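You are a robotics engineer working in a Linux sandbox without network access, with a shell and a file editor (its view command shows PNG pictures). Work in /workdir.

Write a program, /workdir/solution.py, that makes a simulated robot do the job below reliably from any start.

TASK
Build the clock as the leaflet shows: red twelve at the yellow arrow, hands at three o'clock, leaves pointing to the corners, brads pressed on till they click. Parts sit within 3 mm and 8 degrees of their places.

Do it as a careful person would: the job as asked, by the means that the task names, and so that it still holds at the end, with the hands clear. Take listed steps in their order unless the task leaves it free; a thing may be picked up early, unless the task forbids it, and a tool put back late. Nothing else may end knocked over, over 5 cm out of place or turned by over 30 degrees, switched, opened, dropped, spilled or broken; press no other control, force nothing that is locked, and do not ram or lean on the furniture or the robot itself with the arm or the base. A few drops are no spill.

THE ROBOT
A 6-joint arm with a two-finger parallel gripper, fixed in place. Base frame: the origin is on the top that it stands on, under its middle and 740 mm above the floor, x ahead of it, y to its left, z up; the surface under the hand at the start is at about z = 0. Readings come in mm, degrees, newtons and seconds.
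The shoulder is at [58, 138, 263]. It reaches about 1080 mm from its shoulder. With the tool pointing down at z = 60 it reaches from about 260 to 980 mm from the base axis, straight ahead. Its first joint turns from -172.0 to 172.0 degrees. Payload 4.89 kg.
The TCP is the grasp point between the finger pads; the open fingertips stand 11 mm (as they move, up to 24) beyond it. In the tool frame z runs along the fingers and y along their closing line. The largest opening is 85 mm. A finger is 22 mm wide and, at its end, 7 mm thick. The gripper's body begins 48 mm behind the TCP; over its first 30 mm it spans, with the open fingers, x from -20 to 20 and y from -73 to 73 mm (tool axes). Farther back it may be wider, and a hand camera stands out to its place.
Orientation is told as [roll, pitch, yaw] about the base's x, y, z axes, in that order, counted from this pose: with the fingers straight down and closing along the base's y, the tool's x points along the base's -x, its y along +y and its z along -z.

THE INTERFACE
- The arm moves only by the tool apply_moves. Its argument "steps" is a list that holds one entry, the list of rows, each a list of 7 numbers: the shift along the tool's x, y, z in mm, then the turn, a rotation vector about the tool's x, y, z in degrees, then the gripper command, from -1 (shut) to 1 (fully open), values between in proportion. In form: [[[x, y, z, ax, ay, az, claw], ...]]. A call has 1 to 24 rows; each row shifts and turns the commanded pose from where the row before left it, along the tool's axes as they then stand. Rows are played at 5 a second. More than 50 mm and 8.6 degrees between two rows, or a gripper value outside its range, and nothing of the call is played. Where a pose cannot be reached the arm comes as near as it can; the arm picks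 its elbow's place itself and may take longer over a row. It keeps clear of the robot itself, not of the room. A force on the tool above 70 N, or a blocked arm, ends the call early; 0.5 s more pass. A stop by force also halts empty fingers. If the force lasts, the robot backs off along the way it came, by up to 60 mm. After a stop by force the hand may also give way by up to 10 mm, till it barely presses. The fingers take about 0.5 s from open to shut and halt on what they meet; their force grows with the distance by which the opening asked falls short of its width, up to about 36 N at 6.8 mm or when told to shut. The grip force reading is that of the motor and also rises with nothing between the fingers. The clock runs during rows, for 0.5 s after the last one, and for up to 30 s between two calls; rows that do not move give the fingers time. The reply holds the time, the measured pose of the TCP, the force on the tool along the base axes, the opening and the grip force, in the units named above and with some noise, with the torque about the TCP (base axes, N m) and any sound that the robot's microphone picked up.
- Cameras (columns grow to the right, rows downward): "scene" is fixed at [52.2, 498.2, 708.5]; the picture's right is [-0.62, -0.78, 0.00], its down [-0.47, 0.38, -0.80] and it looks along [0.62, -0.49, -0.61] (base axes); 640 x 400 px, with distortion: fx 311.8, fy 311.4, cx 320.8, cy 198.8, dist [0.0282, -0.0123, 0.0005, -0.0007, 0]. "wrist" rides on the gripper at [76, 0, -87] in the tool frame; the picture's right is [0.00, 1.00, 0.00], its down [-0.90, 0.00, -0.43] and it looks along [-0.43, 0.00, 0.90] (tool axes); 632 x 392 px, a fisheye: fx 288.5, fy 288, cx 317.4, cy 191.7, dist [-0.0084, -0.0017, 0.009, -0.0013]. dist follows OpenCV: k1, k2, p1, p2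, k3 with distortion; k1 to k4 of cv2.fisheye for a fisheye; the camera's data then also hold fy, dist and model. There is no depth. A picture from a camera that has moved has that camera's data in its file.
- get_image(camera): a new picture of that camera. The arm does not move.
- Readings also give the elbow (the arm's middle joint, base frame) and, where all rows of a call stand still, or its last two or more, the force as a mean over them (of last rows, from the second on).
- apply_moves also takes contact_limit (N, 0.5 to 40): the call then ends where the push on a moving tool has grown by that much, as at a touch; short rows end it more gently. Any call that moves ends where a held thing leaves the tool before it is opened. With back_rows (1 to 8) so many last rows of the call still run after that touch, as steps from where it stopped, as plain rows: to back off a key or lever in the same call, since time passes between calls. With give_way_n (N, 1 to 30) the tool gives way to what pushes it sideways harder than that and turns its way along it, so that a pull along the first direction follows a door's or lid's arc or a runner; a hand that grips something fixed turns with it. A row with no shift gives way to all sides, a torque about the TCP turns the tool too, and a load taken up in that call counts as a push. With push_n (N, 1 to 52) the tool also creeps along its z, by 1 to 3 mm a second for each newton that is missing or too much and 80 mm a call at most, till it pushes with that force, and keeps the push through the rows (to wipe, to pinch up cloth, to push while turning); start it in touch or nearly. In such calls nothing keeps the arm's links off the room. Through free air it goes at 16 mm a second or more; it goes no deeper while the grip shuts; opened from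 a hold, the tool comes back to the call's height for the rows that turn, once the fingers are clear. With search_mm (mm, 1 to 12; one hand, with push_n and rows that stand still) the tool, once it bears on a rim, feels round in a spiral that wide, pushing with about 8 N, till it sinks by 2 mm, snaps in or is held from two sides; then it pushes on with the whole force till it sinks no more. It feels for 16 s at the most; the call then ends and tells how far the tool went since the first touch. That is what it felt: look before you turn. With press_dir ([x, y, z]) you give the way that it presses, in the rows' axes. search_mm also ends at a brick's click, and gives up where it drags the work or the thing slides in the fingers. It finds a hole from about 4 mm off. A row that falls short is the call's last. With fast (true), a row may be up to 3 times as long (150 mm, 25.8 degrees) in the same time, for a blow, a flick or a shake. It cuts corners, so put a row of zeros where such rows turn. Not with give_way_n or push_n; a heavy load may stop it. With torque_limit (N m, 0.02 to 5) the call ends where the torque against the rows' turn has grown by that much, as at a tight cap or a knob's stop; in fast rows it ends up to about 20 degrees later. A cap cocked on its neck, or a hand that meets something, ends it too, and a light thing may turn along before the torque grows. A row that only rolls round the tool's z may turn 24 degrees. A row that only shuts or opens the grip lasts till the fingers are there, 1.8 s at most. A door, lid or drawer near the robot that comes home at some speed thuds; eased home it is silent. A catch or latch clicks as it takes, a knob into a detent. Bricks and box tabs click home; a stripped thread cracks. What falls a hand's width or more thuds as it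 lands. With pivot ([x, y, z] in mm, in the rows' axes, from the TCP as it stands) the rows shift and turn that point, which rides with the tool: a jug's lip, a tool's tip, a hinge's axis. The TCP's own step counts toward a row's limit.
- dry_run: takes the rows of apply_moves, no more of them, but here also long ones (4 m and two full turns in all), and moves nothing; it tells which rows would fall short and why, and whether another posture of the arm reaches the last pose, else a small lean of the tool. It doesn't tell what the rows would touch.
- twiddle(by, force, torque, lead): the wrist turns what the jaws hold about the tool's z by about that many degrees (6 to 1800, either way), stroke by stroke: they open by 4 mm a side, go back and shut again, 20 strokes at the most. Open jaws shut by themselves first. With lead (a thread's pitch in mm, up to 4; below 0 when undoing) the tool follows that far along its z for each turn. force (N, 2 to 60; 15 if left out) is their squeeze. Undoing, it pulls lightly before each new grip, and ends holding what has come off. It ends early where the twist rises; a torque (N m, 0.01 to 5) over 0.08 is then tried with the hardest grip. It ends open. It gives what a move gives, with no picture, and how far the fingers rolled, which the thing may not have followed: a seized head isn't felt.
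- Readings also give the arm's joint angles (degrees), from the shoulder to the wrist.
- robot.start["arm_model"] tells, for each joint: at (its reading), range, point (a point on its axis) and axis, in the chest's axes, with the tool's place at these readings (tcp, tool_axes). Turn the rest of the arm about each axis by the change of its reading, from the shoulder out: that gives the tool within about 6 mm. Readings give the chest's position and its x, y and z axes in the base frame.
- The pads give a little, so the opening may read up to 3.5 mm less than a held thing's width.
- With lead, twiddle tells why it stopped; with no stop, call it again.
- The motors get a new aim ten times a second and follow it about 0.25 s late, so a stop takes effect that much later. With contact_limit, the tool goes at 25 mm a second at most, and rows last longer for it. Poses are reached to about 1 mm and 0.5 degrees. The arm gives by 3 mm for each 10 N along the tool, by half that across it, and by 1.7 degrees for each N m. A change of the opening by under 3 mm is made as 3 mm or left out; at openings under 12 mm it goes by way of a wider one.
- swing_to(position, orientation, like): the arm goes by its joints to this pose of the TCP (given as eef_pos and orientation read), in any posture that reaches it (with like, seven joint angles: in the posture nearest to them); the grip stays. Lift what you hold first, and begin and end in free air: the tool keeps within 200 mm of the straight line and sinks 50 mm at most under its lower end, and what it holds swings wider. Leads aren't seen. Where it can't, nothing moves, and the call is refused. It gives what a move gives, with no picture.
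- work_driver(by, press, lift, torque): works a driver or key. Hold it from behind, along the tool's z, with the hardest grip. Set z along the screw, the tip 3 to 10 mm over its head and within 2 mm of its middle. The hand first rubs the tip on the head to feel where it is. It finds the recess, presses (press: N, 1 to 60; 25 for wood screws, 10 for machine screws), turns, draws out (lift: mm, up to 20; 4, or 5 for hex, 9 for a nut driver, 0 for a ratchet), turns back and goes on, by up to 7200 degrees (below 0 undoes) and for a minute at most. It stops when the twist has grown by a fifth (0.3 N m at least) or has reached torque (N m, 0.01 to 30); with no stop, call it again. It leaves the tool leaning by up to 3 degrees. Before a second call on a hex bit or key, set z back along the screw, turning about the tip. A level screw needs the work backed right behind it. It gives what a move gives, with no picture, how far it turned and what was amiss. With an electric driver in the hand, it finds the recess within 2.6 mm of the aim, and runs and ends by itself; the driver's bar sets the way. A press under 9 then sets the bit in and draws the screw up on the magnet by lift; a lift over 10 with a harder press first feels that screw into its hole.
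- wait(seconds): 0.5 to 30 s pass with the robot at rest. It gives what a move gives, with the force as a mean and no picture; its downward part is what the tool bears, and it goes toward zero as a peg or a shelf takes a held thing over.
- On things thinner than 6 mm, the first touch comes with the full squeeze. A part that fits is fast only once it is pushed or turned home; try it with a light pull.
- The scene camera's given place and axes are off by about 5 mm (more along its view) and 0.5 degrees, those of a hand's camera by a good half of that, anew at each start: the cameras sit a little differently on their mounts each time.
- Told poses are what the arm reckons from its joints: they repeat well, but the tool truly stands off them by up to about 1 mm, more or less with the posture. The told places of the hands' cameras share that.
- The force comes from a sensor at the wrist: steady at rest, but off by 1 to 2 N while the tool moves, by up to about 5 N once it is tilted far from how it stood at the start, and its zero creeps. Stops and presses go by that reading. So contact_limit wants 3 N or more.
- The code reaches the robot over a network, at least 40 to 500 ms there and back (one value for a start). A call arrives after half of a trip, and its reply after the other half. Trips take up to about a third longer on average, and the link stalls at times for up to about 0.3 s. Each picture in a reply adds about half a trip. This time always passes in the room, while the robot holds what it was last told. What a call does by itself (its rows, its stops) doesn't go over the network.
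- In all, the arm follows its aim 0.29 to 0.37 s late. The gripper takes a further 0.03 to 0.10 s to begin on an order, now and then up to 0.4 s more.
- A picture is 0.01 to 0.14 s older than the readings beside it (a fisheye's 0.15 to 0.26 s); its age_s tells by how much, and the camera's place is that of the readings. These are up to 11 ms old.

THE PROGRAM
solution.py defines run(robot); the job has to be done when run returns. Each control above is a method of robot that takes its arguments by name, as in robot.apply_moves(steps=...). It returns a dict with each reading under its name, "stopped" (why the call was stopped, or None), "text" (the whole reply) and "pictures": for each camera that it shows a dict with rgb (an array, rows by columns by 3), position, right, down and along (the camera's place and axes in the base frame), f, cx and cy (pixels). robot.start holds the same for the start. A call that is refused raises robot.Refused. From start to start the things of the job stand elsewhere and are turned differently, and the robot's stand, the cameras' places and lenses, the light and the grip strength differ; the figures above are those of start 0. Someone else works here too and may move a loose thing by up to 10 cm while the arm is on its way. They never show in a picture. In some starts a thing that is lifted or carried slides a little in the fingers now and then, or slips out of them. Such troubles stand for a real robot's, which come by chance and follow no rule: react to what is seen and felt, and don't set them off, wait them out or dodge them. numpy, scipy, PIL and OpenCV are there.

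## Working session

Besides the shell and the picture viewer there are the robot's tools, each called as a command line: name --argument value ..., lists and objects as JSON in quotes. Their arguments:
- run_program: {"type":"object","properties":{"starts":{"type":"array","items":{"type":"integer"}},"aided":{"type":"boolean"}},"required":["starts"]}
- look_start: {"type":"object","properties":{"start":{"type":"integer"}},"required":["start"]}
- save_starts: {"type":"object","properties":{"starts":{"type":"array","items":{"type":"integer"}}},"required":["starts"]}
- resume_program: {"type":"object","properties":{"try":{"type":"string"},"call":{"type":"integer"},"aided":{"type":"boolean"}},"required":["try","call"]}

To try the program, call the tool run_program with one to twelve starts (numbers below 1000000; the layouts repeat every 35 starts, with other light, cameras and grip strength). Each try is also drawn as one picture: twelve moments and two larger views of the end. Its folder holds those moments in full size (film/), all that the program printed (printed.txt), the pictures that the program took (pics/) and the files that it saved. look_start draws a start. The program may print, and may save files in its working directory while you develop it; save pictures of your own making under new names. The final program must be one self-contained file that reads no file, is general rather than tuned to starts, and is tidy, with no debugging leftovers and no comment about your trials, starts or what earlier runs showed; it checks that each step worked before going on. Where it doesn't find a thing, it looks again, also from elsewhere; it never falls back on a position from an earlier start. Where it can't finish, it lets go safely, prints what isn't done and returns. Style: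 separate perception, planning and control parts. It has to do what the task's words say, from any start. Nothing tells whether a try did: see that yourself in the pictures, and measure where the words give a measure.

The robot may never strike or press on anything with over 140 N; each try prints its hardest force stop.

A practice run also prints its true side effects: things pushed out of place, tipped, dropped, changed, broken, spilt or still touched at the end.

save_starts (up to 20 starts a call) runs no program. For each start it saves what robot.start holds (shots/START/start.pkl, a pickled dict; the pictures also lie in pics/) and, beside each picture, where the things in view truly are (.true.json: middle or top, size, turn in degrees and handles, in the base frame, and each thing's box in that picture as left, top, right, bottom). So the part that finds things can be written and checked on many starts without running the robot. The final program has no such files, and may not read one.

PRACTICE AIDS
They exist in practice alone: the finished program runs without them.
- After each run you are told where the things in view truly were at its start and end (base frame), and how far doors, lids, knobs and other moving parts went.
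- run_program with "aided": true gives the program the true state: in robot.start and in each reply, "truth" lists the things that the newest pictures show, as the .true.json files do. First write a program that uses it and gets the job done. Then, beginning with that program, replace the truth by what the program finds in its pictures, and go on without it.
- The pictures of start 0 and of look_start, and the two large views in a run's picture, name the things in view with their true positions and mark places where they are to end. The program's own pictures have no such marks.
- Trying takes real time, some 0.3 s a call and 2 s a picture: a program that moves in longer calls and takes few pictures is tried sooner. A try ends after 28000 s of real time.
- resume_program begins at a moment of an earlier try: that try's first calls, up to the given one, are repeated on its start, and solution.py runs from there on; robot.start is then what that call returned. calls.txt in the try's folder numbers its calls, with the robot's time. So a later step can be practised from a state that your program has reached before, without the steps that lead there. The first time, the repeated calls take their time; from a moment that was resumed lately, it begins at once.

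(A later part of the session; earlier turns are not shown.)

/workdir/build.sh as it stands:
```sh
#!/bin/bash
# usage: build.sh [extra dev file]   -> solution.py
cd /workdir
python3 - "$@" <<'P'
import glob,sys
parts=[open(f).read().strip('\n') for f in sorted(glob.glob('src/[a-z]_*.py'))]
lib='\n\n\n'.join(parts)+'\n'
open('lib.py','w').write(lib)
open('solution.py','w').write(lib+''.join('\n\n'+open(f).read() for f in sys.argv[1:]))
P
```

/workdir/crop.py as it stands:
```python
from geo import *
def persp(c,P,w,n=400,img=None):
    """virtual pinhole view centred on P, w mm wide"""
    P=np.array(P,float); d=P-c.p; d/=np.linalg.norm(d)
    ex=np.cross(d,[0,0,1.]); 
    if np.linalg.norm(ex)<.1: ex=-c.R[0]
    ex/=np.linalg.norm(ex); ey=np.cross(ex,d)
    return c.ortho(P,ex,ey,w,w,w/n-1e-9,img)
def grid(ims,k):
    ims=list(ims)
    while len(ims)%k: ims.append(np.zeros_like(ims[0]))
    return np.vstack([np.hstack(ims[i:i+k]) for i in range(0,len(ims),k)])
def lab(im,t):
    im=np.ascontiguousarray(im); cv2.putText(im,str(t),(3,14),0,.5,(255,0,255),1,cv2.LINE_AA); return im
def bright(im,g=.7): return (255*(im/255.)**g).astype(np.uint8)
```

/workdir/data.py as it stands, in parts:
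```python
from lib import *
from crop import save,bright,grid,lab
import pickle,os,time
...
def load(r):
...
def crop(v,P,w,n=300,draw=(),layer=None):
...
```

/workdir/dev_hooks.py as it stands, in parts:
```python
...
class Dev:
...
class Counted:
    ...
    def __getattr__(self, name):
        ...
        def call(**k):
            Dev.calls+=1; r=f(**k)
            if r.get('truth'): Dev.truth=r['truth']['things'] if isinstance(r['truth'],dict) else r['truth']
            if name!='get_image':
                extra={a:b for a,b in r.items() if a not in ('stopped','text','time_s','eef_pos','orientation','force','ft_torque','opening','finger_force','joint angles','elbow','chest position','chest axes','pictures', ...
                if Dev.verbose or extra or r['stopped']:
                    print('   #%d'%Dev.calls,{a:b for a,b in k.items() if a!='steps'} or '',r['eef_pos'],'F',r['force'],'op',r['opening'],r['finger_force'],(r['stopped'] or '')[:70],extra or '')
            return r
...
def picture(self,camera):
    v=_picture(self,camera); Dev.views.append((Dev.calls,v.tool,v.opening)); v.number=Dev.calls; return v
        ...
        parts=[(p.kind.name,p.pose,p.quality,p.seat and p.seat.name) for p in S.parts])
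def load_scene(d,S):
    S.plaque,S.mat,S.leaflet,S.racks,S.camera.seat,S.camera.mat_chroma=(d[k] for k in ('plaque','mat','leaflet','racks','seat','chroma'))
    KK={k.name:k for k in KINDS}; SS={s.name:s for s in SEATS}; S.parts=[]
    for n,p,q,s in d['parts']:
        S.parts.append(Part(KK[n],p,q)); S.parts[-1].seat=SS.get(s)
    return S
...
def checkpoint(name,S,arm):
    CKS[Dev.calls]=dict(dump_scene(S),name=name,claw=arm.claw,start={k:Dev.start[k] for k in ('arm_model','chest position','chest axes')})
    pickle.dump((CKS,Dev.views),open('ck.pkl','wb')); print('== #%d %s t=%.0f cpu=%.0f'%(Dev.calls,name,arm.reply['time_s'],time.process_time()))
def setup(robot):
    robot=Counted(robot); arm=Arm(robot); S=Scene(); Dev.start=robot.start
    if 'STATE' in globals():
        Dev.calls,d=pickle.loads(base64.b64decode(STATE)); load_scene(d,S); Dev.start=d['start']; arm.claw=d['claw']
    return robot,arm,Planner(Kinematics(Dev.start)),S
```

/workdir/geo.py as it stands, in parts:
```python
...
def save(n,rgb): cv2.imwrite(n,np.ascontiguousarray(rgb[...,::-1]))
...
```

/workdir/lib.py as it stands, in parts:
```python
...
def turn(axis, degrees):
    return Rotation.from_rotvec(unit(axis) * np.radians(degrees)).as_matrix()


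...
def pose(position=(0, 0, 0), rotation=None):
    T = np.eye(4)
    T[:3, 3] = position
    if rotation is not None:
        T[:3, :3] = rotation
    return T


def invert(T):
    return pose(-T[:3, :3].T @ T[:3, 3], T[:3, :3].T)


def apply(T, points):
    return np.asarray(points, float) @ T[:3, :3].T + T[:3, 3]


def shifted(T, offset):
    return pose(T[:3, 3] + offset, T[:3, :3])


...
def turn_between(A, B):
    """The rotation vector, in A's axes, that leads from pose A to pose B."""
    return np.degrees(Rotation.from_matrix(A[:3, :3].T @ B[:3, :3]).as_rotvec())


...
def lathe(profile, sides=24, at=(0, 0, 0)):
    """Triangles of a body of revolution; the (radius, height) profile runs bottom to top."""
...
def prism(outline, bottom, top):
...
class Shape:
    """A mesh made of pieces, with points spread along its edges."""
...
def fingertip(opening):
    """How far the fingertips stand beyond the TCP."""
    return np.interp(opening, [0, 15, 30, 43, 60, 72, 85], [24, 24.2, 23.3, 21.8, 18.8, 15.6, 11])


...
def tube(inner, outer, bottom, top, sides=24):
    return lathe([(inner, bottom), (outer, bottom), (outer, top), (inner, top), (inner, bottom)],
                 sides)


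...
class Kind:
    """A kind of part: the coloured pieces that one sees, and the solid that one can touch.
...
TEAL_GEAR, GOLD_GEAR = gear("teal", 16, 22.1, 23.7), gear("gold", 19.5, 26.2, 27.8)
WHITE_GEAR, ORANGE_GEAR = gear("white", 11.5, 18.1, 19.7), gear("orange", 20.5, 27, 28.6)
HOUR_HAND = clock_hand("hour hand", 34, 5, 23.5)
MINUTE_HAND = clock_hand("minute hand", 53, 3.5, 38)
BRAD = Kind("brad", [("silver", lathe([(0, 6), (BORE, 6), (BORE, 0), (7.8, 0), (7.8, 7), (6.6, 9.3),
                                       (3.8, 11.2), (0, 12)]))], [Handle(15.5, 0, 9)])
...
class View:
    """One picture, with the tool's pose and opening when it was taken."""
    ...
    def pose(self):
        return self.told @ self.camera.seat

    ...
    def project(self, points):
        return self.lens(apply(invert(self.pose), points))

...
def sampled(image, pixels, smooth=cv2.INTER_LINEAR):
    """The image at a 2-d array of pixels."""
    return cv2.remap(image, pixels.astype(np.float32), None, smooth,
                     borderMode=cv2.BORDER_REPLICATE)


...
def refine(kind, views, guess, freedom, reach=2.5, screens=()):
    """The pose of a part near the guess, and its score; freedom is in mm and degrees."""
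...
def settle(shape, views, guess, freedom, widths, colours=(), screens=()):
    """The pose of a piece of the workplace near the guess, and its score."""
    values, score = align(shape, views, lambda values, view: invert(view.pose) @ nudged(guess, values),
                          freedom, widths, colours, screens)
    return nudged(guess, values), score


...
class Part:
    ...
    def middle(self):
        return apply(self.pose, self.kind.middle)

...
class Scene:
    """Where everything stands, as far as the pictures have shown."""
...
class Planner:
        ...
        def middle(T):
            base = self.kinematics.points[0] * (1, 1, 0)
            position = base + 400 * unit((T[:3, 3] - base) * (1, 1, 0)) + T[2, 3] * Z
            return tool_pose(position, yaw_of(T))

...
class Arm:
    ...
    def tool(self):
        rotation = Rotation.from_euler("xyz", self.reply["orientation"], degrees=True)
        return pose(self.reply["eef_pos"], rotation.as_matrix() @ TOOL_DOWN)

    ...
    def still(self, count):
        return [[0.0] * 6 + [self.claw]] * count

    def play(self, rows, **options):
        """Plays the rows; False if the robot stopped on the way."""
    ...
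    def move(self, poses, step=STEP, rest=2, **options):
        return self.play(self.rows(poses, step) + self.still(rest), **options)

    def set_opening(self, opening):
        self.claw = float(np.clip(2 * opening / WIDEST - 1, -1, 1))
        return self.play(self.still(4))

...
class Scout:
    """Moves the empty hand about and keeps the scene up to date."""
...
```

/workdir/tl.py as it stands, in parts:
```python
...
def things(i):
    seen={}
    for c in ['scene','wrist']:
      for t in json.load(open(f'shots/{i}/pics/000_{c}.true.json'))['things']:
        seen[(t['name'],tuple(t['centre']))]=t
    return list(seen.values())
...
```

```bash
cd /workdir && ls runs/013_start2/pics | grep png | tr '\n' ' '; sed -e "s/{'stops so far[^}]*}//; s/stopped in row \([0-9]*\): the force.*/TOUCH \1/" runs/013_start2/printed.txt | cut -c1-170 | sed -n '121,215p' | grep -v "err \["
```

```text
082_wrist.png 089_wrist.png 096_wrist.png 100_wrist.png 107_wrist.png 114_wrist.png 117_wrist.png 124_wrist.png 131_wrist.png 134_wrist.png 141_wrist.png 148_wrist.png 151_wrist.png 158_wrist.png 165_wrist.png 168_wrist.png 176_wrist.png 183_wrist.png 188_wrist.png 194_wrist.png 201_wrist.png 204_wrist.png 208_wrist.png 211_wrist.png 218_wrist.png 222_wrist.png 229_wrist.png 233_wrist.png 235_wrist.png 240_wrist.png 246_wrist.png 250_wrist.png 258_wrist.png    #131  [528.0, 42.8, 91.0] F [-0.2, -0.5, 0.2] op 16.0 21.0  
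   #132 {'contact_limit': 6} [527.9, 42.9, 60.6] F [-1.2, -0.2, 3.3] op 16.0 20.8  
height [ 0.12 -0.49 -9.55]
   #133  [527.9, 43.0, 59.4] F [-0.1, -0.3, 1.1] op 23.2 0.1  
   #134  [527.9, 42.8, 94.6] F [-0.3, -0.2, -0.8] op 23.2 0.0  
seated [ 1.96 -1.14 -7.8 ] 0.36676966380200365
hour hand 14 5.5 0.0 tipz [0. 0. 2.]
   #136  [527.9, 42.8, 94.5] F [-0.6, 0.2, -0.6] op 26.0 0.0  
   #137  [554.9, 208.0, 64.8] F [-0.7, -0.4, -0.1] op 26.0 0.0  
refined [ 0.49  0.17 -0.22] 0.5654207528361754
   #139 {'contact_limit': 6} [554.9, 208.0, 33.5] F [-0.3, -0.3, 0.1] op 26.0 0.1  
   #140  [555.1, 207.9, 32.4] F [-0.6, -0.3, 0.2] op 26.0 0.1  
   #141  [555.1, 207.9, 32.4] F [0.0, -0.4, 0.2] op 13.2 20.8  
   #142  [555.1, 208.0, 58.1] F [-0.3, -0.3, -0.8] op 13.2 20.3  
   #143  [465.5, 86.8, 114.3] F [-0.2, -0.5, -0.6] op 13.2 21.4  
   #144  [440.1, 53.7, 94.8] F [-0.4, -0.3, 0.2] op 13.2 21.4  
plaque [ 0.17 -0.06 -0.01] [ 0.   -0.   -0.12]
in hand [-0.29 -1.84 -0.09] 5.306572241528398 0.29143429878139254
   #146  [442.9, 52.7, 90.6] F [-0.6, -0.2, -0.3] op 13.2 20.4  
   #147  [442.9, 52.7, 90.7] F [-0.5, -0.3, -0.3] op 13.2 20.9  
   #148 {'contact_limit': 6} [443.1, 53.2, 62.2] F [-0.8, 0.0, 0.8] op 13.2 20.7 TOUCH 14
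height [-0.7  -0.39  1.59]
   #149  [443.2, 52.0, 62.5] F [-0.7, 0.2, 0.0] op 21.2 0.1  
   #150  [442.7, 52.3, 96.9] F [-0.5, -0.1, -0.6] op 21.2 0.0  
seated [0.57 1.23 0.66] 0.17845576210457864
minute hand 14 5.5 0.0 tipz [0. 0. 3.]
   #152  [442.7, 52.3, 96.8] F [-0.5, 0.0, -0.5] op 25.2 0.0  
   #153  [584.6, 229.5, 114.6] F [-0.7, -0.6, -0.2] op 25.2 0.0  
   #154  [614.7, 268.0, 65.4] F [-0.7, -0.6, 0.1] op 25.2 0.1  
refined [ 0.58  0.67 -0.23] 0.6088090406785127
   #156 {'contact_limit': 6} [615.2, 267.7, 33.9] F [-0.7, -0.4, -0.2] op 25.2 0.2  
   #157  [615.1, 268.8, 33.8] F [-0.3, -0.4, 0.0] op 25.2 0.0  
   #158  [615.1, 268.8, 33.8] F [-0.4, -0.4, -0.2] op 13.2 20.2  
   #159  [614.9, 269.3, 59.3] F [-0.5, -0.8, -0.6] op 13.2 20.6  
   #160  [440.9, 53.3, 96.8] F [-0.2, -0.4, -0.8] op 13.2 20.9  
plaque [ 0.33 -0.13  0.31] [-0.    0.    0.15]
in hand [ 1.14 -1.67 -0.19] 7.41686236429235 0.31408559877038456
   #162  [442.7, 53.9, 92.8] F [-0.6, -0.3, -0.3] op 13.2 21.5  
   #163  [444.0, 53.2, 92.7] F [-0.8, -0.3, -0.6] op 13.2 20.6  
   #164 {'contact_limit': 6} [443.1, 53.2, 86.5] F [-0.8, -0.2, -0.4] op 13.2 20.6 TOUCH 5
height [ 0.35  0.   14.85]
   #165  [444.2, 53.3, 86.5] F [-0.5, -0.3, -0.4] op 21.2 0.0  
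   #166  [443.2, 53.6, 121.7] F [-0.5, -0.5, -0.6] op 21.2 0.0  
seated [ 1.63  0.28 -1.63] 0.23680003295935484
   #168  [443.3, 53.6, 121.6] F [-0.5, -0.3, -0.6] op 85.2 0.1  
   #169  [549.3, -81.1, 28.8] F [-0.9, 0.7, 0.4] op 85.2 0.0  
   #171  [530.5, -27.5, 57.2] F [-0.3, -0.5, -0.6] op 85.2 0.1  
   #172  [530.5, -27.5, 57.2] F [-0.5, -0.4, -0.7] op 85.2 0.0  
brad of the teal gear 15.5 5.5 0.0 tipz [0. 0. 1.]
   #174  [530.5, -27.5, 57.2] F [-0.6, -0.6, -0.8] op 26.8 0.1  
   #175  [530.4, -70.5, 64.9] F [-0.6, -0.1, -0.8] op 26.8 0.1  
refined [ 0.72 -0.27  0.09] 0.3379075335434973
   #177 {'contact_limit': 6} [531.0, -70.0, 34.1] F [-0.5, -0.6, -0.4] op 26.8 0.0  
   #178  [531.3, -70.9, 33.1] F [-0.1, -0.7, -0.5] op 26.8 0.0  
   #179  [531.3, -70.9, 33.1] F [-0.5, -0.6, -0.6] op 16.0 21.2  
   #180  [531.5, -70.9, 57.9] F [-0.1, -0.4, -0.8] op 16.0 20.9  
   #181  [467.6, 160.7, 80.1] F [-0.2, -0.7, -0.2] op 16.0 20.8  
plaque [-0.31 -0.1   0.15] [-0.    0.    0.01]
in hand [-1.4   1.72 -0.04] 0.9459250159159185 0.2876743209333389
   #183  [467.3, 158.4, 74.2] F [-0.3, -0.4, -0.7] op 16.0 20.8  
   #184  [467.3, 158.5, 74.2] F [-0.2, -0.5, -0.4] op 16.0 21.0  
   #185 {'contact_limit': 6} [467.3, 158.4, 71.0] F [-0.3, -0.1, -0.3] op 15.5 20.7 TOUCH 4
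height [-0.02  0.24  5.71]
   #187 {'push_n': 15} [468.0, 159.1, 64.6] F [-2.8, 0.6, 12.5] op 15.5 20.9  
height [-1.1   0.24 -0.68]
03, 0.01]
opening: 15.5
finger_force: 20.9
joint angles: [3.4, 20.6, 0.0, 134.1, 154.5, 89.9, -11.9]
elbow: [208.9, 16.2, 661.0]
joints allow a turn about the tool's z of: [180.0, -160.0]
chest position: [-0.1, 0.1, 263.0]
chest axes: [[1.0, 0.0, 0.0002], [0.0, 1.0, 0.0001], [-0.0002, -0.0001, 1.0]]
   #188 {'push_n': 30} [468.4, 159.7, 63.1] F [-6.4, 2.6, 29.9] op 15.5 20.9  
```

```bash
cd /workdir && sed -e "s/{'stops so far[^}]*}//; s/stopped in row \([0-9]*\): the force.*/TOUCH \1/" runs/013_start2/printed.txt | cut -c1-250 | sed -n '215,260p' | grep "#\|height\|sound\|click" | head -24
cat >> data.py <<'E'
import json,glob
from dev_state_io import load_scene
def run_data(r,ck=None):
    """scene at checkpoint ck (default last) and views by call number"""
    C,L=pickle.load(open(f'runs/{r}/ck.pkl','rb')); S=load_scene(C[ck or max(C)],Scene()); V={}
    files=sorted(f for f in glob.glob(f'runs/{r}/pics/*_wrist.png') if not f.endswith('/000_wrist.png'))
    files.sort(key=lambda f:int(os.path.basename(f).split('_')[0]))
    class Lazy(dict):
        def __missing__(self,n):
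            k=[x[0] for x in L].index(n); f=files[k]; p=json.load(open(f[:-3]+'json')); p['rgb']=cv2.imread(f)[...,::-1].copy()
            self[n]=View(S.camera,p,L[k][1],L[k][2]); return self[n]
    V=Lazy(); V.numbers=[x[0] for x in L]; V.C=C; return S,V
E
python3 - <<'E'
s=open('/workdir/dev_hooks.py').read()
a=s.index('def load_scene'); b=s.index('CKS={}')
open('/workdir/dev_state_io.py','w').write('from lib import *\n'+s[a:b])
E
cat > t.py <<'E'
from data import *
S,V=run_data('013_start2'); print(V.numbers)
ims=[]
for n,w in ((84,50),(99,70),(114,70),(129,70),(145,70),(161,70),(182,50),(186,50)):
    v=V[n]; ims.append(lab(crop(v,apply(v.tool,(0,0,22)),w,320),n))
for n,w in ((170,40),(173,40),(176,40)):
    ims.append(lab(crop(V[n],(530.7,-70.3,14),w,320),n))
ims.append(lab(crop(V[105],(467,160,36),80,320),105))
save(grid(ims,4),'v/a.png')
E
OMP_NUM_THREADS=1 python3 t.py
```

```text
   #188 {'push_n': 30} [468.4, 159.7, 63.1] F [-6.4, 2.6, 29.9] op 15.5 20.9  
height [-1.94  0.02 -2.16]
   #189 {'push_n': 50} [468.7, 159.8, 62.4] F [-10.7, 2.0, 49.3] op 15.5 20.6  
height [-2.29  0.05 -2.85]
   #190  [468.6, 159.7, 62.4] F [-7.0, 3.6, 40.6] op 15.5 21.0  
   #191  [468.5, 159.5, 63.4] F [-0.4, -0.2, -0.3] op 22.5 0.1  
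   #192  [467.3, 158.4, 82.1] F [-0.6, -0.4, -0.8] op 22.5 0.1  
   #194  [467.7, 158.3, 83.2] F [-0.9, -0.4, -0.6] op 85.2 0.0  
   #195  [576.7, -3.4, 24.5] F [-0.2, -0.6, 0.0] op 85.2 0.0  
   #197  [554.1, 33.2, 66.6] F [-1.0, -0.6, -0.9] op 85.2 0.0  
   #199  [552.4, 33.1, 66.9] F [-6.5, -1.3, 1.1] op 28.0 2.9  
   #200  [555.2, 4.3, 94.6] F [-0.3, -0.3, -0.2] op 26.5 0.1  
   #201  [555.6, 2.7, 65.0] F [-0.5, -0.6, 0.1] op 26.5 0.1  
   #203 {'contact_limit': 6} [554.4, 1.9, 51.6] F [-0.2, -0.6, 1.1] op 26.5 0.1 TOUCH 5
   #204  [552.6, 0.5, 48.7] F [-13.2, -4.9, 41.0] op 33.2 10.9  
   #205  [551.7, 0.4, 51.4] F [0.9, -0.6, 0.6] op 14.0 0.0 TOUCH 1
   #206  [551.3, 0.2, 75.9] F [-0.4, -0.9, -0.8] op 0.0 17.2  
   #207  [442.8, 51.2, 114.0] F [-0.1, -0.9, -0.7] op 0.0 16.6  
   #209  [443.9, 51.4, 111.3] F [-0.4, -1.1, -0.3] op 0.0 16.4  
   #210  [443.1, 50.4, 110.9] F [-0.5, -0.8, -0.2] op 0.0 17.1  
[63, 69, 75, 78, 84, 90, 93, 99, 105, 108, 114, 120, 123, 129, 135, 138, 145, 151, 155, 161, 167, 170, 173, 176, 182, 186, 193, 196, 198, 202, 208, 212, 219]Traceback (most recent call last):
  File "/workdir/t.py", line 9, in <module>
    save(grid(ims,4),'v/a.png')
    ~~~~^^^^^^^^^^^^^^^^^^^^^^^
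  File "/workdir/geo.py", line 47, in save
    def save(n,rgb): cv2.imwrite(n,np.ascontiguousarray(rgb[...,::-1]))
                                                        ~~~^^^^^^^^^^
TypeError: string indices must be integers, not 'tuple'
```

View /workdir/v/a.png

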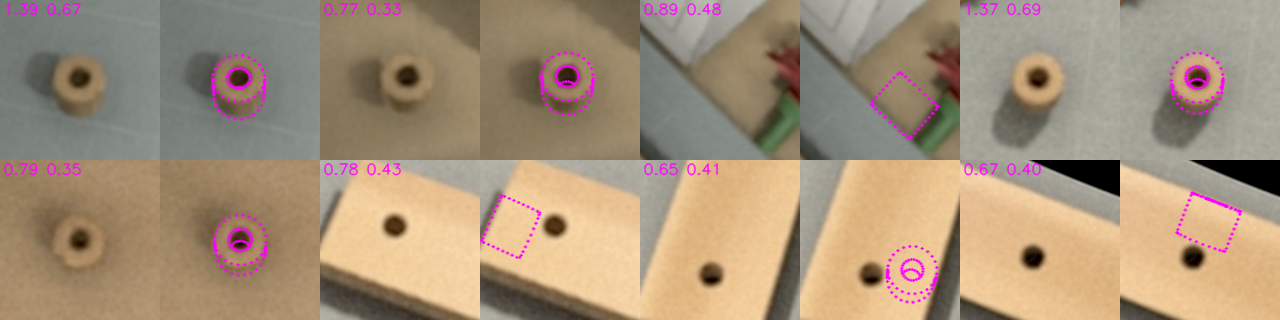

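```bash
cd /workdir && sed -i 's/^def save(n,rgb):.*/def save(n,rgb):\n    if not isinstance(n,str): n,rgb=rgb,n\n    cv2.imwrite(n,np.ascontiguousarray(rgb[...,::-1]))/' geo.py && OMP_NUM_THREADS=1 python3 t.py
```

```text
[63, 69, 75, 78, 84, 90, 93, 99, 105, 108, 114, 120, 123, 129, 135, 138, 145, 151, 155, 161, 167, 170, 173, 176, 182, 186, 193, 196, 198, 202, 208, 212, 219]
```

View /workdir/v/a.png

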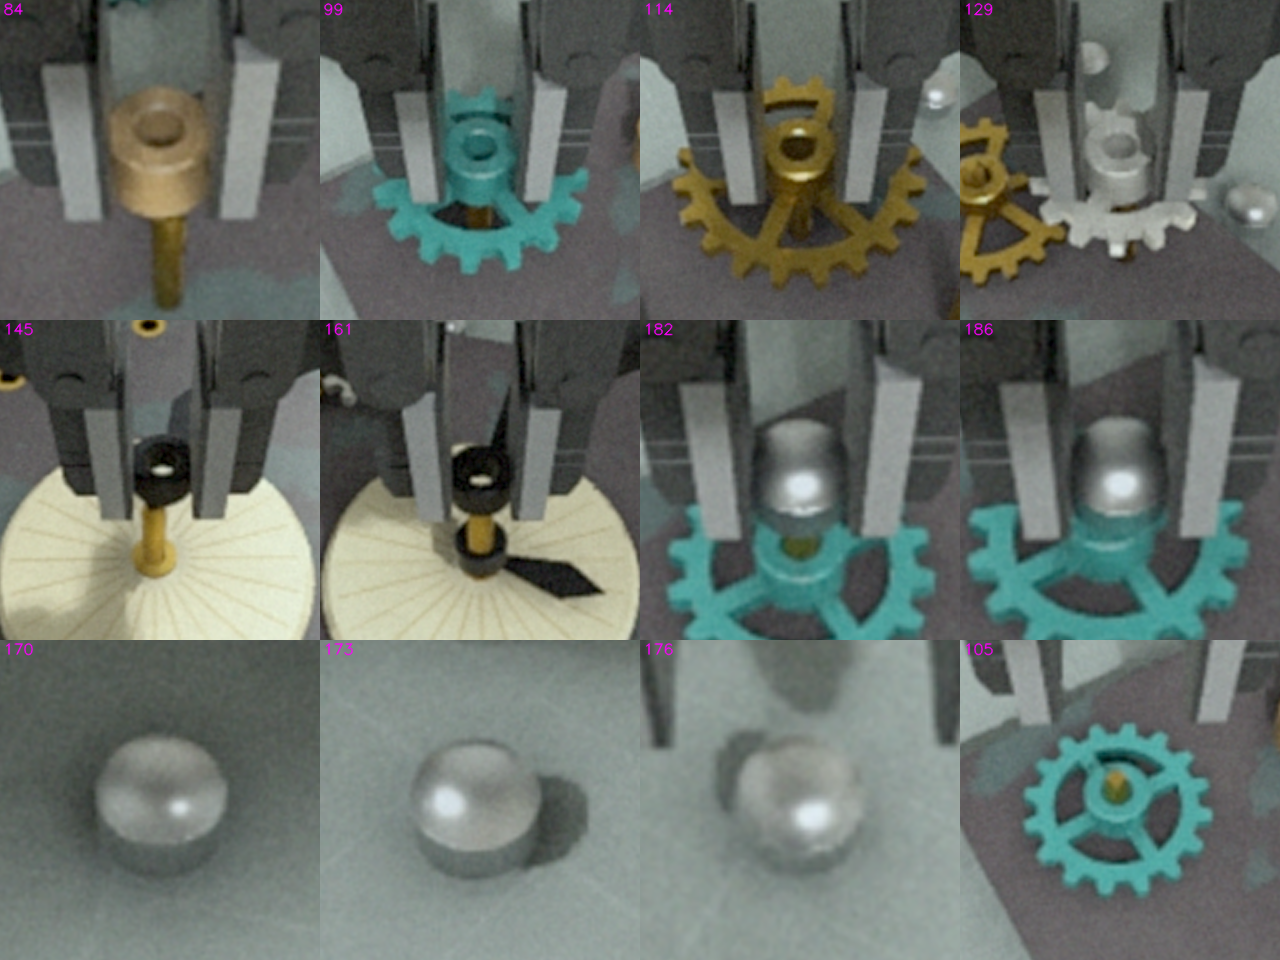

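```bash
cd /workdir && cat > t.py <<'E'
from data import *
S,V=run_data('013_start2'); S0,_=run_data('012_start2')
def plan(v,c,w,n=420,rings=()):
    a=(np.arange(n)+.5)/n*w-w/2; G=np.array(c,float)+a[None,:,None]*X-a[:,None,None]*Y
    im=bright(sampled(v.rgb,v.project(G),cv2.INTER_CUBIC)).copy()
    for r in rings:
        for t in np.radians(np.arange(0,360,10)): cv2.circle(im,(int((n/2+r*np.cos(t)*n/w-.5)*8),int((n/2+r*np.sin(t)*n/w-.5)*8)),8,(255,0,255),-1,cv2.LINE_AA,3)
    return im
def fitc(v,c,col,r):
    sh=Shape([lathe([(r+3,0),(r,0)],48)]); 
    return settle(sh,[v],pose(c),[2,2,0,0,0,0],(2,1,.5,.3),[col])[0][:3,3]
ims=[]
for n,c,col,r in ((93,(618.5,159,11),'teal',16),(108,(682,95,11),'gold',19.5),(123,(821.5,239.6,11),'white',11.5)):
    v=V[n]; c=np.array(c,float)
    a=np.radians(np.arange(0,360,1.)); rr=np.arange(8,32,.125)
    W=c+np.dstack([rr[:,None]*np.cos(a),rr[:,None]*np.sin(a),np.zeros((len(rr),360))])
    im=bright(cv2.resize(sampled(v.rgb,v.project(W),cv2.INTER_CUBIC),(1260,192)))
    for k in range(10,32,2): im[int((k-8)*8),::12]=(255,0,255); cv2.putText(im,str(k),(0,int((k-8)*8)+4),0,.35,(255,0,255))
    ims.append(im)
ims.append(np.hstack([plan(V[138],(555,208,17),24,420,(3.5,7)),plan(V[93],(618.5,159,20),24,420,(3.5,8)),plan(V[78],(724.6,175.8,21),24,420,(3.5,8))]))
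save(np.vstack(ims),'v/a.png')
E
OMP_NUM_THREADS=1 python3 t.py
```

```text
(no output)
```

View /workdir/v/a.png

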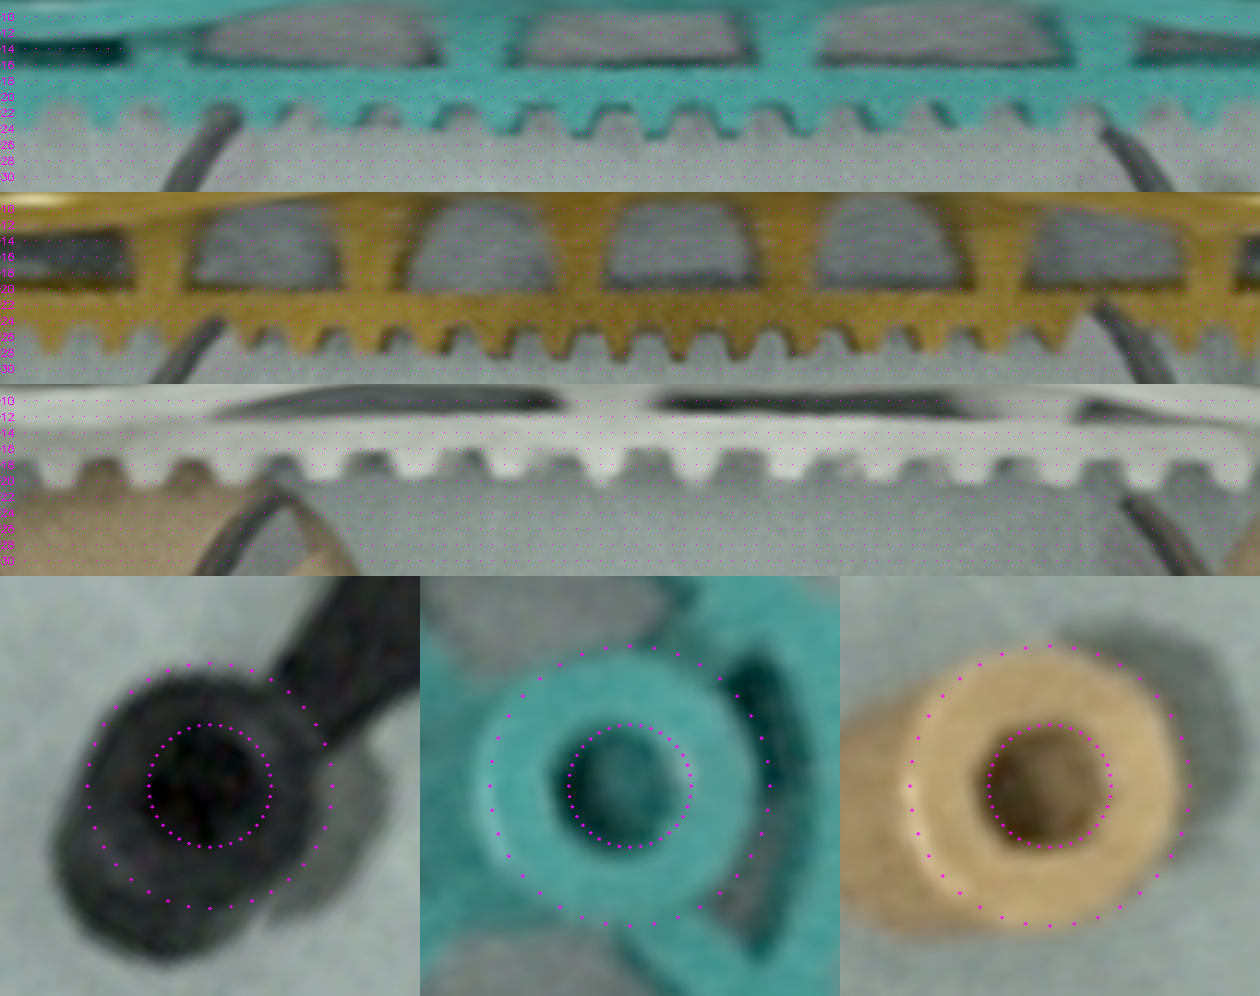

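```bash
cd /workdir && cat > t.py <<'E'
from data import *
S,V=run_data('013_start2'); S0,_=run_data('012_start2')
def near(kind,xy): return min([p for p in S0.parts if p.kind is kind],key=lambda p:np.linalg.norm(p.middle[:2]-xy)).pose
def held(n,z): v=V[n]; return pose(apply(v.tool,(0,0,z)),turn(Z,0))
def opt(make,x,steps,cases):
    def f(x):
        k=make(*x); return np.mean([refine(k,[V[n] for n in ns],g,fr,1.6)[1] for ns,g,fr in cases])
    x=np.array(x,float); best=f(x); print(x,round(best,3),end=' -> ')
    for rnd in range(3):
        for i,s in enumerate(steps):
            for d in (s,-s):
                while s:
                    y=x.copy(); y[i]+=d; v=f(y)
                    if v>best+1e-3: x,best=y,v
                    else: break
    print(x,round(best,3)); k=make(*x)
    for ns,g,fr in cases:
        T,s=refine(k,[V[n] for n in ns],g,fr,1.6); print('    ',ns,T[:3,3]-g[:3,3],round(s,2))
    return k
fr=[1.5,1.5,.5,0,0,0]
def mkgear(col):
    return lambda inner,root,tip,th,hub,H,bore,ch: Kind('g',[(col,tube(inner,root,0,th,36)),(col,lathe([(tip,0),(tip,th)],36)),(col,lathe([(bore,0),(hub,0),(hub,H-ch),(hub-ch,H),(bore,H),(bore,0)]))],[])
st=[.2,.2,.2,.3,.15,0,.15,.3]
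opt(mkgear('teal'),[16.2,20.7,23.8,3,8,12,3.8,.01],st,[([93],near(TEAL_GEAR,0),fr),([99],held(99,29.2),fr)])
opt(mkgear('gold'),[20.2,24.5,27.8,3,8,12,3.8,.01],st,[([108],near(GOLD_GEAR,0),fr),([114],held(114,29.9),fr)])
opt(mkgear('white'),[12,16.7,20,3,8,12,3.8,.01],st,[([123],near(WHITE_GEAR,0),fr),([129],held(129,28.8),fr)])
def brad(r,h,H,e):
    a=np.radians([0,25,48,70,90])
    return Kind('b',[('silver',lathe([(0,6),(3.5,6),(3.5,0),(r,0),(r,h)]+[(r*np.cos(t)**e*(t<1.5),h+(H-h)*np.sin(t)) for t in a[1:]]))],[])
opt(brad,[8,7,12,1],[.15,.4,.3,.15],[([170,173,176],pose((530.7,-70.3,8)),fr),([196,198],pose((553.5,3,8)),fr),([182],held(182,25.1),fr),([186],held(186,25.1),fr)])
opt(lambda r,H,b:Kind('b',[('wood',tube(b,r,0,H))],[]),[8,13,3.6],[.15,.3,.15],[([78],pose((724.6,175.8,8)),fr),([84],held(84,27.3),fr)])
def hand(length,w,at):
    def make(r,H,b,z0,z1,dl,dw,da,w0):
        o=[(w0,6),(w+dw,at+da),(0,length+dl),(-w-dw,at+da),(-w0,6)]
        return Kind('h',[('black',tube(b,r,0,H)),('black',prism(o,z0,z1))],[],middle=(0,0,4.5),is_round=False)
    return make
g=near(HOUR_HAND,0); g[2,3]=8; g2=near(MINUTE_HAND,0); g2[2,3]=8
P=S0.plaque
opt(hand(34,5,23.5),[7,9,3.7,1,3,0,0,0,2.25],[.15,.3,.15,.3,.3,.5,.3,.5,.3],[([138],g,[1.5,1.5,.5,0,0,4]),([151],P@pose((0,0,9),turn(Z,-90)),[1.5,1.5,1,0,0,4])])
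opt(hand(53,3.5,38),[7,9,3.7,1,3,0,0,0,2.25],[.15,.3,.15,.3,.3,.5,.3,.5,.3],[([155],g2,[1.5,1.5,.5,0,0,4]),([167],P@pose((0,0,17),turn(Z,0)),[1.5,1.5,1,0,0,4])])
E
OMP_NUM_THREADS=1 python3 t.py
```

```text
[16.2  20.7  23.8   3.    8.   12.    3.8   0.01] 0.329 -> [16.4  20.7  24.    3.9   7.55 12.    3.8   0.01] 0.359
     [93] [ 0.06 -0.02 -1.  ] 0.4
     [99] [ 0.41  0.13 -0.03] 0.32
[20.2  24.5  27.8   3.    8.   12.    3.8   0.01] 0.321 -> [20.2  24.5  27.6   3.6   7.55 12.    3.8   0.01] 0.342
     [108] [-1.53 -0.62  0.9 ] 0.36
     [114] [-0.    0.14  1.18] 0.32
[12.   16.7  20.    3.    8.   12.    3.8   0.01] 0.3 -> [12.2  16.7  20.    4.2   7.85 12.    3.5   0.01] 0.343
     [123] [ 0.7   0.11 -0.41] 0.35
     [129] [ 0.45  0.04 -0.33] 0.34
[ 8.  7. 12.  1.] 0.319 -> [ 8.   6.6 12.   1. ] 0.327
     [170, 173, 176] [-0.42 -0.01  0.81] 0.36
     [196, 198] [-1.19 -0.32  0.33] 0.4
     [182] [0.22 2.46 0.04] 0.29
     [186] [ 2.29 -1.69  0.09] 0.26
[ 8.  13.   3.6] 0.684 -> [ 7.85 12.7   3.75] 0.705
     [78] [-0.33 -0.09 -0.  ] 0.76
     [84] [0.36 0.14 0.09] 0.65
[7.   9.   3.7  1.   3.   0.   0.   0.   2.25] 0.398 -> [6.85 8.4  3.55 0.7  1.2  0.   0.3  0.   2.25] 0.446
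     [138] [ 0.25  0.1  -0.03] 0.65
     [151] [ 0.59 -0.72  0.3 ] 0.24
[7.   9.   3.7  1.   3.   0.   0.   0.   2.25] 0.453 -> [ 6.7   8.7   3.55  1.3   2.4  -2.    0.3   0.    2.25] 0.495
     [155] [ 0.11  0.23 -0.1 ] 0.66
     [167] [ 1.27 -1.19  0.31] 0.33
```

```bash
cd /workdir && grep -n -i "sound\|click\|heard" runs/013_start2/printed.txt | head; grep "#18[5-9]\|#19[0-2]\|#20[3-5]" runs/013_start2/printed.txt | cut -c1-330
cat > t.py <<'E'
from data import *
S,V=run_data('013_start2'); S0,_=run_data('012_start2'); P=S0.plaque
ims=[]
for n in (182,186,193,196):
    ims.append(lab(crop(V[n],apply(P,(-95.4,-58,14)),60,320,[(BRAD,P@pose((-95.4,-58,12)))] if n==193 else ()),n))
ims.append(lab(crop(V[193],apply(P,(-95.4,-58,14)),60,320),193))
ims.append(lab(crop(V[151],apply(P,(0,0,14)),50,320),151))
ims.append(lab(crop(V[167],apply(P,(0,0,14)),50,320),167))
ims.append(lab(crop(V[145],apply(P,(0,0,14)),50,320),145))
save(grid(ims,4),'v/a.png')
E
OMP_NUM_THREADS=1 python3 t.py
```

```text
   #185 {'contact_limit': 6} [467.3, 158.4, 71.0] F [-0.3, -0.1, -0.3] op 15.5 20.7 stopped in row 4: the force on the tool changed by as much as was aske {'stopped in row 4': "the force on the tool changed by as much as was asked; the commanded pose now lies on the row's line, as far along as the tool got"}
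   #187 {'push_n': 15} [468.0, 159.1, 64.6] F [-2.8, 0.6, 12.5] op 15.5 20.9  
   #188 {'push_n': 30} [468.4, 159.7, 63.1] F [-6.4, 2.6, 29.9] op 15.5 20.9  
   #189 {'push_n': 50} [468.7, 159.8, 62.4] F [-10.7, 2.0, 49.3] op 15.5 20.6  
   #190  [468.6, 159.7, 62.4] F [-7.0, 3.6, 40.6] op 15.5 21.0  
   #191  [468.5, 159.5, 63.4] F [-0.4, -0.2, -0.3] op 22.5 0.1  
   #192  [467.3, 158.4, 82.1] F [-0.6, -0.4, -0.8] op 22.5 0.1  
   #203 {'contact_limit': 6} [554.4, 1.9, 51.6] F [-0.2, -0.6, 1.1] op 26.5 0.1 stopped in row 5: the force on the tool changed by as much as was aske {'stopped in row 5': "the force on the tool changed by as much as was asked; the commanded pose now lies on the row's line, as far along as the tool got"}
   #204  [552.6, 0.5, 48.7] F [-13.2, -4.9, 41.0] op 33.2 10.9  
   #205  [551.7, 0.4, 51.4] F [0.9, -0.6, 0.6] op 14.0 0.0 stopped in row 1: the force on the tool passed its limit at 79 N (the  {'stops so far': '1, the hardest at 79 N', 'stopped in row 1': 'the force on the tool passed its limit at 79 N (the readings are from after the stop); the commanded pose is now the measured one'}
```

View /workdir/v/a.png

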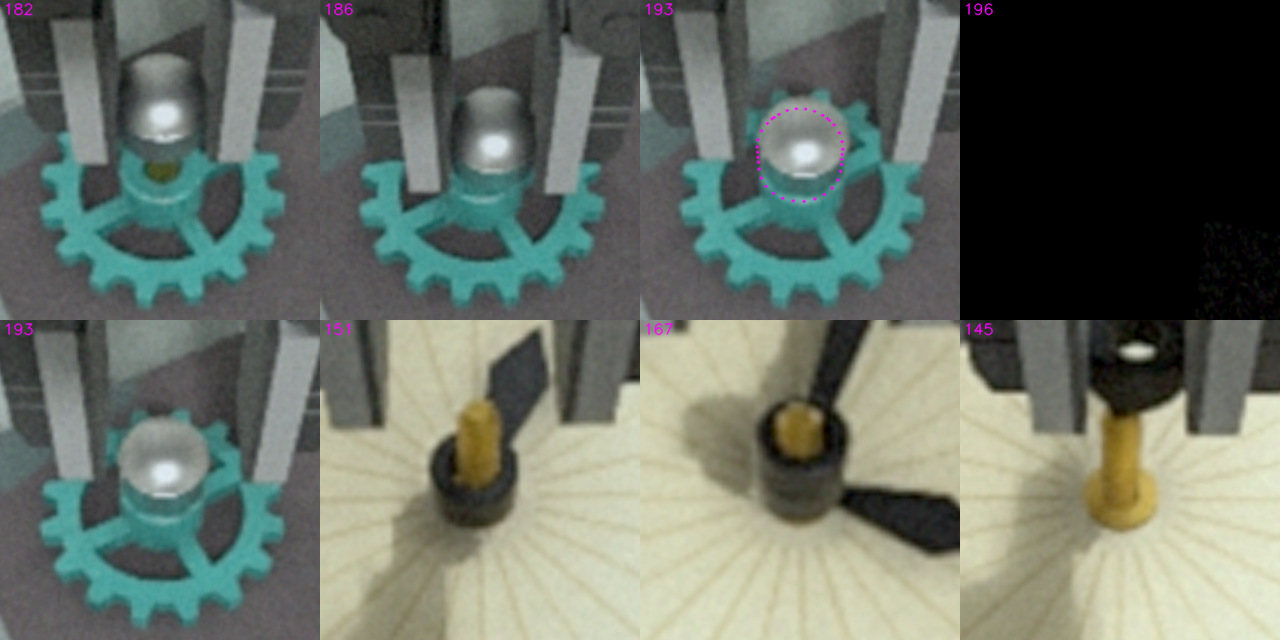

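```bash
cd /workdir
head -3 runs/013_start2/calls.txt; tail -2 runs/013_start2/calls.txt
cat > mk.py <<'E'
# mk.py dev_file [run checkpoint [call]]
import sys,subprocess,pickle,base64
files=['dev_hooks.py']
if len(sys.argv)>2:
    C,_=pickle.load(open(f'runs/{sys.argv[2]}/ck.pkl','rb')); n=int(sys.argv[3])
    open('dev_state.py','w').write('STATE=%r\n'%base64.b64encode(pickle.dumps((int(sys.argv[-1]),C[n]))).decode()); files.append('dev_state.py')
subprocess.run(['./build.sh',*files,sys.argv[1]])
E
python3 - <<'E'
p='/workdir/dev_hooks.py'; s=open(p).read()
s=s.replace("'mean force',","'mean force','stops so far',").replace("extra={a:b for","extra={a:str(b)[:110] for").replace("(r['stopped'] or '')[:70],extra or ''","extra or r['stopped'] or ''")
open(p,'w').write(s)
E
cat > dev_x.py <<'E'
def run(robot):
    robot,arm,P,S=setup(robot); scout=Scout(arm,P,S); Dev.verbose=True
    arm.reply=robot.apply_moves(steps=[[[0,0,-20,0,0,0,-.47]]]); arm.set_opening(0); R=arm.tool[:3,:3]
    for row in ([1,0,0,0,0,0],[0,0,0,0,0,0],[.3,0,0,0,0,0],[.3,0,0,0,0,0],[.3,0,0,0,0,0],[.1,2,0,0,0,0]):
        a=arm.tool; arm.play([row+[-1]]+arm.still(1)); print(row,(invert(a)@arm.tool)[:3,3])
    a=arm.tool; arm.play([[-3,0,0,0,0,8,-1],[3,0,0,0,0,-8,-1]]); print('wiggle',(invert(a)@arm.tool)[:3,3],turn_between(a,arm.tool))
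    def h(): return apply(invert(S.plaque)@arm.tool,(0,0,fingertip(arm.opening)))
    def over(x,y,z): arm.move([pose(apply(S.plaque,(x,y,z+24)),R)])
    over(-95.4,-58,33); arm.move([shifted(arm.tool,-14*Z)],step=2,contact_limit=3); print(h())
    for n in (6,12,20,30,40,52):
        arm.play(arm.still(6),push_n=n); print(n,h())
    print(arm.reply['text'])
    arm.move([shifted(arm.tool,35*Z)]); scout.picture(); arm.move([shifted(arm.tool,10*Z)])
    arm.set_opening(9)
    for x,y,z in ((0,0,34),(-97.3,52.2,20),(-88.4,-3,22),(0,25,14),(0,-70,8)):
        over(x,y,48); over(x,y,z); arm.move([shifted(arm.tool,-14*Z)],step=2,contact_limit=3); print(h()); arm.play(arm.still(5),push_n=5); print((x,y),h()); over(x,y,48)
    checkpoint('end',S,arm)
E
python3 mk.py dev_x.py 012_start2 54 193
```

```text
1 1.5 s apply_moves
2 5.3 s apply_moves
3 5.6 s get_image
218 454.8 s apply_moves
219 455.1 s get_image
```

resume_program --try "013_start2" --call 193

```text
start 2: the program ran to its end; ended at 480 s after 46 calls; force stops 0; side effects: none; picture: runs/014_start2/film.png
truly, at the start (base frame, mm): clock plaque middle [442.0, 53.0, 35.0], turned -135.0 degrees; cream dial ring middle [283.0, -120.0, 12.0], turned -95.0 degrees; short hour hand middle [565.0, 218.0, 13.0], turned -45.0 degrees; long minute hand middle [632.0, 285.0, 12.0], turned -45.0 degrees; gold gear middle [682.0, 95.0, 14.0], turned -135.0 degrees; teal gear middle [619.0, 159.0, 14.0], turned -135.0 degrees; orange gear middle [801.0, 92.0, 10.0], turned 66.0 degrees; wooden bobbin middle [725.0, 176.0, 15.0], turned -49.0 degrees; white gear middle [822.0, 240.0, 14.0], turned -67.0 degrees; wooden bobbin middle [740.0, 231.0, 15.0], turned 14.0 degrees; red cast flower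 middle [385.0, -216.0, 28.0], turned -135.0 degrees; yellow cast flower middle [323.0, -377.0, 16.0], turned 35.0 degrees; red cast flower middle [354.0, -309.0, 24.0], turned 159.0 degrees; blue cast flower middle [435.0, -166.0, 28.0], turned -135.0 degrees; green leaf sprig middle [173.0, -193.0, 26.0], turned 135.0 degrees; green leaf sprig middle [223.0, -243.0, 26.0], turned 135.0 degrees
truly, at the end (base frame, mm): clock plaque middle [443.0, 53.0, 35.0], turned -135.0 degrees; cream dial ring middle [283.0, -120.0, 12.0], turned -95.0 degrees; short hour hand middle [432.0, 45.0, 43.0], turned 130.0 degrees; long minute hand middle [457.0, 35.0, 49.0], turned -140.0 degrees; gold gear middle [548.0, 84.0, 34.0], turned -126.0 degrees; teal gear middle [469.0, 161.0, 34.0], turned -135.0 degrees; orange gear middle [801.0, 92.0, 10.0], turned 66.0 degrees; wooden bobbin middle [503.0, 117.0, 35.0], turned -51.0 degrees; white gear middle [530.0, 43.0, 36.0], turned -86.0 degrees; wooden bobbin middle [781.0, 267.0, 15.0], turned 45.0 degrees; blue cast flower middle [435.0, -166.0, 28.0], turned -135.0 degrees; silver brad middle [618.0, 56.0, 14.0], turned 93.0 degrees; silver brad middle [599.0, 10.0, 14.0], turned -102.0 degrees; silver brad middle [553.0, 3.0, 14.0], turned 156.0 degrees; silver brad middle [469.0, 161.0, 47.0], turned -152.0 degrees; silver brad middle [482.0, -66.0, 14.0], turned -53.0 degrees
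.0] op 10.0 0.0 {'stopped in row 6': "the force on the tool changed by as much as was asked; the commanded pose now lies on the row's line, as far a"}
[-0.66  0.62 28.12]
   #218 {'push_n': 5} [442.4, 52.2, 79.8] F [-1.3, 0.0, 5.5] op 10.0 0.0 
(0, 0) [-0.8   0.76 27.92]
   #219  [440.8, 53.0, 97.9] F [0.0, -0.6, -0.4] op 10.0 0.0 
   #220  [547.3, 83.9, 100.6] F [-0.4, -0.9, -0.1] op 10.0 0.0 
   #221  [546.5, 84.6, 72.3] F [-0.2, -0.5, -0.1] op 10.0 0.1 
   #222 {'contact_limit': 3} [546.4, 84.7, 64.2] F [-0.3, -1.0, 0.3] op 10.0 0.1 {'stopped in row 7': "the force on the tool changed by as much as was asked; the commanded pose now lies on the row's line, as far a"}
[-96.91  51.68  12.16]
   #223 {'push_n': 5} [546.5, 84.6, 64.0] F [-1.8, -0.5, 5.0] op 9.5 0.0 
(-97.3, 52.2) [-96.89  51.86  11.97]
   #224  [546.7, 84.4, 98.6] F [-0.2, -0.8, -0.6] op 10.0 0.0 
   #225  [502.0, 117.6, 99.3] F [-0.1, -0.5, -0.6] op 10.0 0.1 
   #226  [501.1, 117.7, 74.2] F [-0.3, -0.3, 0.3] op 10.0 0.1 
   #227 {'contact_limit': 3} [501.2, 117.6, 65.2] F [-0.5, -0.3, 0.5] op 10.0 0.0 {'stopped in row 8': "the force on the tool changed by as much as was asked; the commanded pose now lies on the row's line, as far a"}
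[-88.6   -3.67  13.23]
   #228 {'push_n': 5} [501.3, 117.5, 65.0] F [-1.6, 0.0, 5.5] op 9.5 0.1 
(-88.4, -3) [-88.6   -3.52  13.04]
   #229  [500.9, 117.7, 98.3] F [-0.1, -0.4, -0.5] op 10.0 0.0 
   #230  [459.0, 34.8, 99.5] F [-0.1, -0.4, -0.1] op 10.0 0.0 
   #231  [459.6, 34.7, 72.9] F [-3.3, 0.0, 21.1] op 10.5 0.9 
   #232 {'contact_limit': 3} [459.6, 34.8, 72.1] F [-0.3, -0.8, -0.5] op 10.0 0.0 {'stopped in row 3': "the force on the tool changed by as much as was asked; the commanded pose now lies on the row's line, as far a"}
[-0.45 25.04 20.2 ]
   #233 {'push_n': 5} [460.3, 35.2, 71.1] F [0.4, -1.0, 4.6] op 9.5 0.0 
(0, 25) [-1.16 25.46 19.2 ]
   #234  [457.5, 34.5, 97.6] F [0.0, -0.3, -0.7] op 10.0 0.0 
   #235  [391.5, 101.4, 99.5] F [0.3, -0.6, -0.4] op 10.0 0.0 
   #236  [392.1, 102.6, 59.9] F [-0.2, -0.6, 0.2] op 10.0 0.0 
   #237 {'contact_limit': 3} [392.0, 102.4, 52.1] F [-0.3, -0.5, 0.4] op 10.0 0.0 {'stopped in row 7': "the force on the tool changed by as much as was asked; the commanded pose now lies on the row's line, as far a"}
[ -0.78 -70.27   0.3 ]
   #238 {'push_n': 5} [392.1, 102.4, 52.0] F [-1.1, -0.2, 3.5] op 10.0 0.0 
(0, -70) [ -0.81 -70.22   0.2 ]
   #239  [391.0, 102.2, 98.4] F [0.1, -0.3, -1.2] op 10.0 0.1 
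== #239 end t=479 cpu=1
```

```bash
cd /workdir && head -48 runs/014_start2/printed.txt | cut -c1-170 | grep -v "^joint\|^elbow\|^chest"
```

```text
   #194  [467.4, 158.1, 102.7] F [-0.4, -0.5, -0.9] op 22.5 0.1 
   #195  [467.6, 158.2, 102.8] F [-0.6, -0.7, -0.7] op 0.0 15.8 
   #196  [466.8, 157.9, 102.9] F [-0.2, -0.7, -0.6] op 0.0 15.7 
[1, 0, 0, 0, 0, 0] [ 0.85 -0.07 -0.1 ]
   #197  [466.8, 157.9, 102.9] F [-0.2, -0.7, -0.5] op 0.0 15.5 
[0, 0, 0, 0, 0, 0] [0. 0. 0.]
   #198  [466.8, 157.9, 102.9] F [-0.3, -0.4, -0.6] op 0.0 15.6 
[0.3, 0, 0, 0, 0, 0] [0. 0. 0.]
   #199  [465.7, 157.6, 102.7] F [-0.2, -0.3, -0.5] op 0.0 15.9 
[0.3, 0, 0, 0, 0, 0] [1.14 0.01 0.2 ]
   #200  [465.7, 157.6, 102.7] F [-0.1, -0.3, -0.4] op 0.0 15.7 
[0.3, 0, 0, 0, 0, 0] [0. 0. 0.]
   #201  [465.2, 159.4, 102.8] F [-0.5, -0.8, -0.8] op 0.0 15.2 
[0.1, 2, 0, 0, 0, 0] [-0.    1.87 -0.09]
   #202  [465.2, 160.5, 102.7] F [-0.2, -0.9, -0.7] op 0.0 15.6 
wiggle [-0.3   1.06  0.11] [ 0.  -0.   0.3]
   #203  [466.8, 160.8, 84.7] F [-0.5, -0.8, 0.0] op 0.0 15.7 
   #204 {'contact_limit': 3} [467.1, 160.9, 78.0] F [-0.4, -0.7, 0.5] op 0.0 15.6 {'stopped in row 6': "the force on the tool changed by as much as was asked; the command
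[-95.12 -58.3   26.22]
   #205 {'push_n': 6} [467.4, 161.0, 77.8] F [-1.6, -0.5, 5.8] op 0.0 10.9 
6 [-95.43 -58.13  26.02]
   #206 {'push_n': 12} [467.3, 160.9, 77.5] F [-0.9, 0.2, 11.0] op 0.0 11.3 
12 [-95.31 -58.08  25.72]
   #207 {'push_n': 20} [467.3, 161.0, 76.8] F [-5.5, -1.0, 19.6] op 0.0 11.4 {'heard': 'snap'}
20 [-95.34 -58.17  25.02]
   #208 {'push_n': 30} [467.4, 160.9, 76.7] F [-8.6, -1.4, 30.5] op 0.0 10.8 
30 [-95.32 -57.99  24.92]
   #209 {'push_n': 40} [467.4, 160.9, 76.6] F [-11.4, -1.6, 42.4] op 0.0 10.9 
40 [-95.32 -57.99  24.82]
   #210 {'push_n': 52} [467.5, 160.9, 76.5] F [-11.2, -0.7, 52.9] op 0.0 11.2 
52 [-95.37 -57.89  24.72]
time_s: 427.8
eef_pos: [467.5, 160.9, 76.5]
orientation: [0.1, -0.1, 15.8]
force: [-11.2, -0.7, 52.9]
mean force: [-11.13, -0.74, 50.71]
ft_torque: [0.02, 0.19, 0.01]
opening: 0.0
finger_force: 11.2
   #211  [467.6, 160.9, 92.9] F [-0.2, -0.4, -0.8] op 0.0 15.4 
   #213  [467.4, 160.7, 102.9] F [-0.1, -0.7, -0.7] op 0.0 15.4 
   #214  [467.4, 160.7, 102.8] F [-0.2, -0.5, -0.8] op 10.0 0.1 
   #215  [440.1, 53.1, 99.8] F [0.1, -0.3, -0.4] op 10.0 0.0 
```

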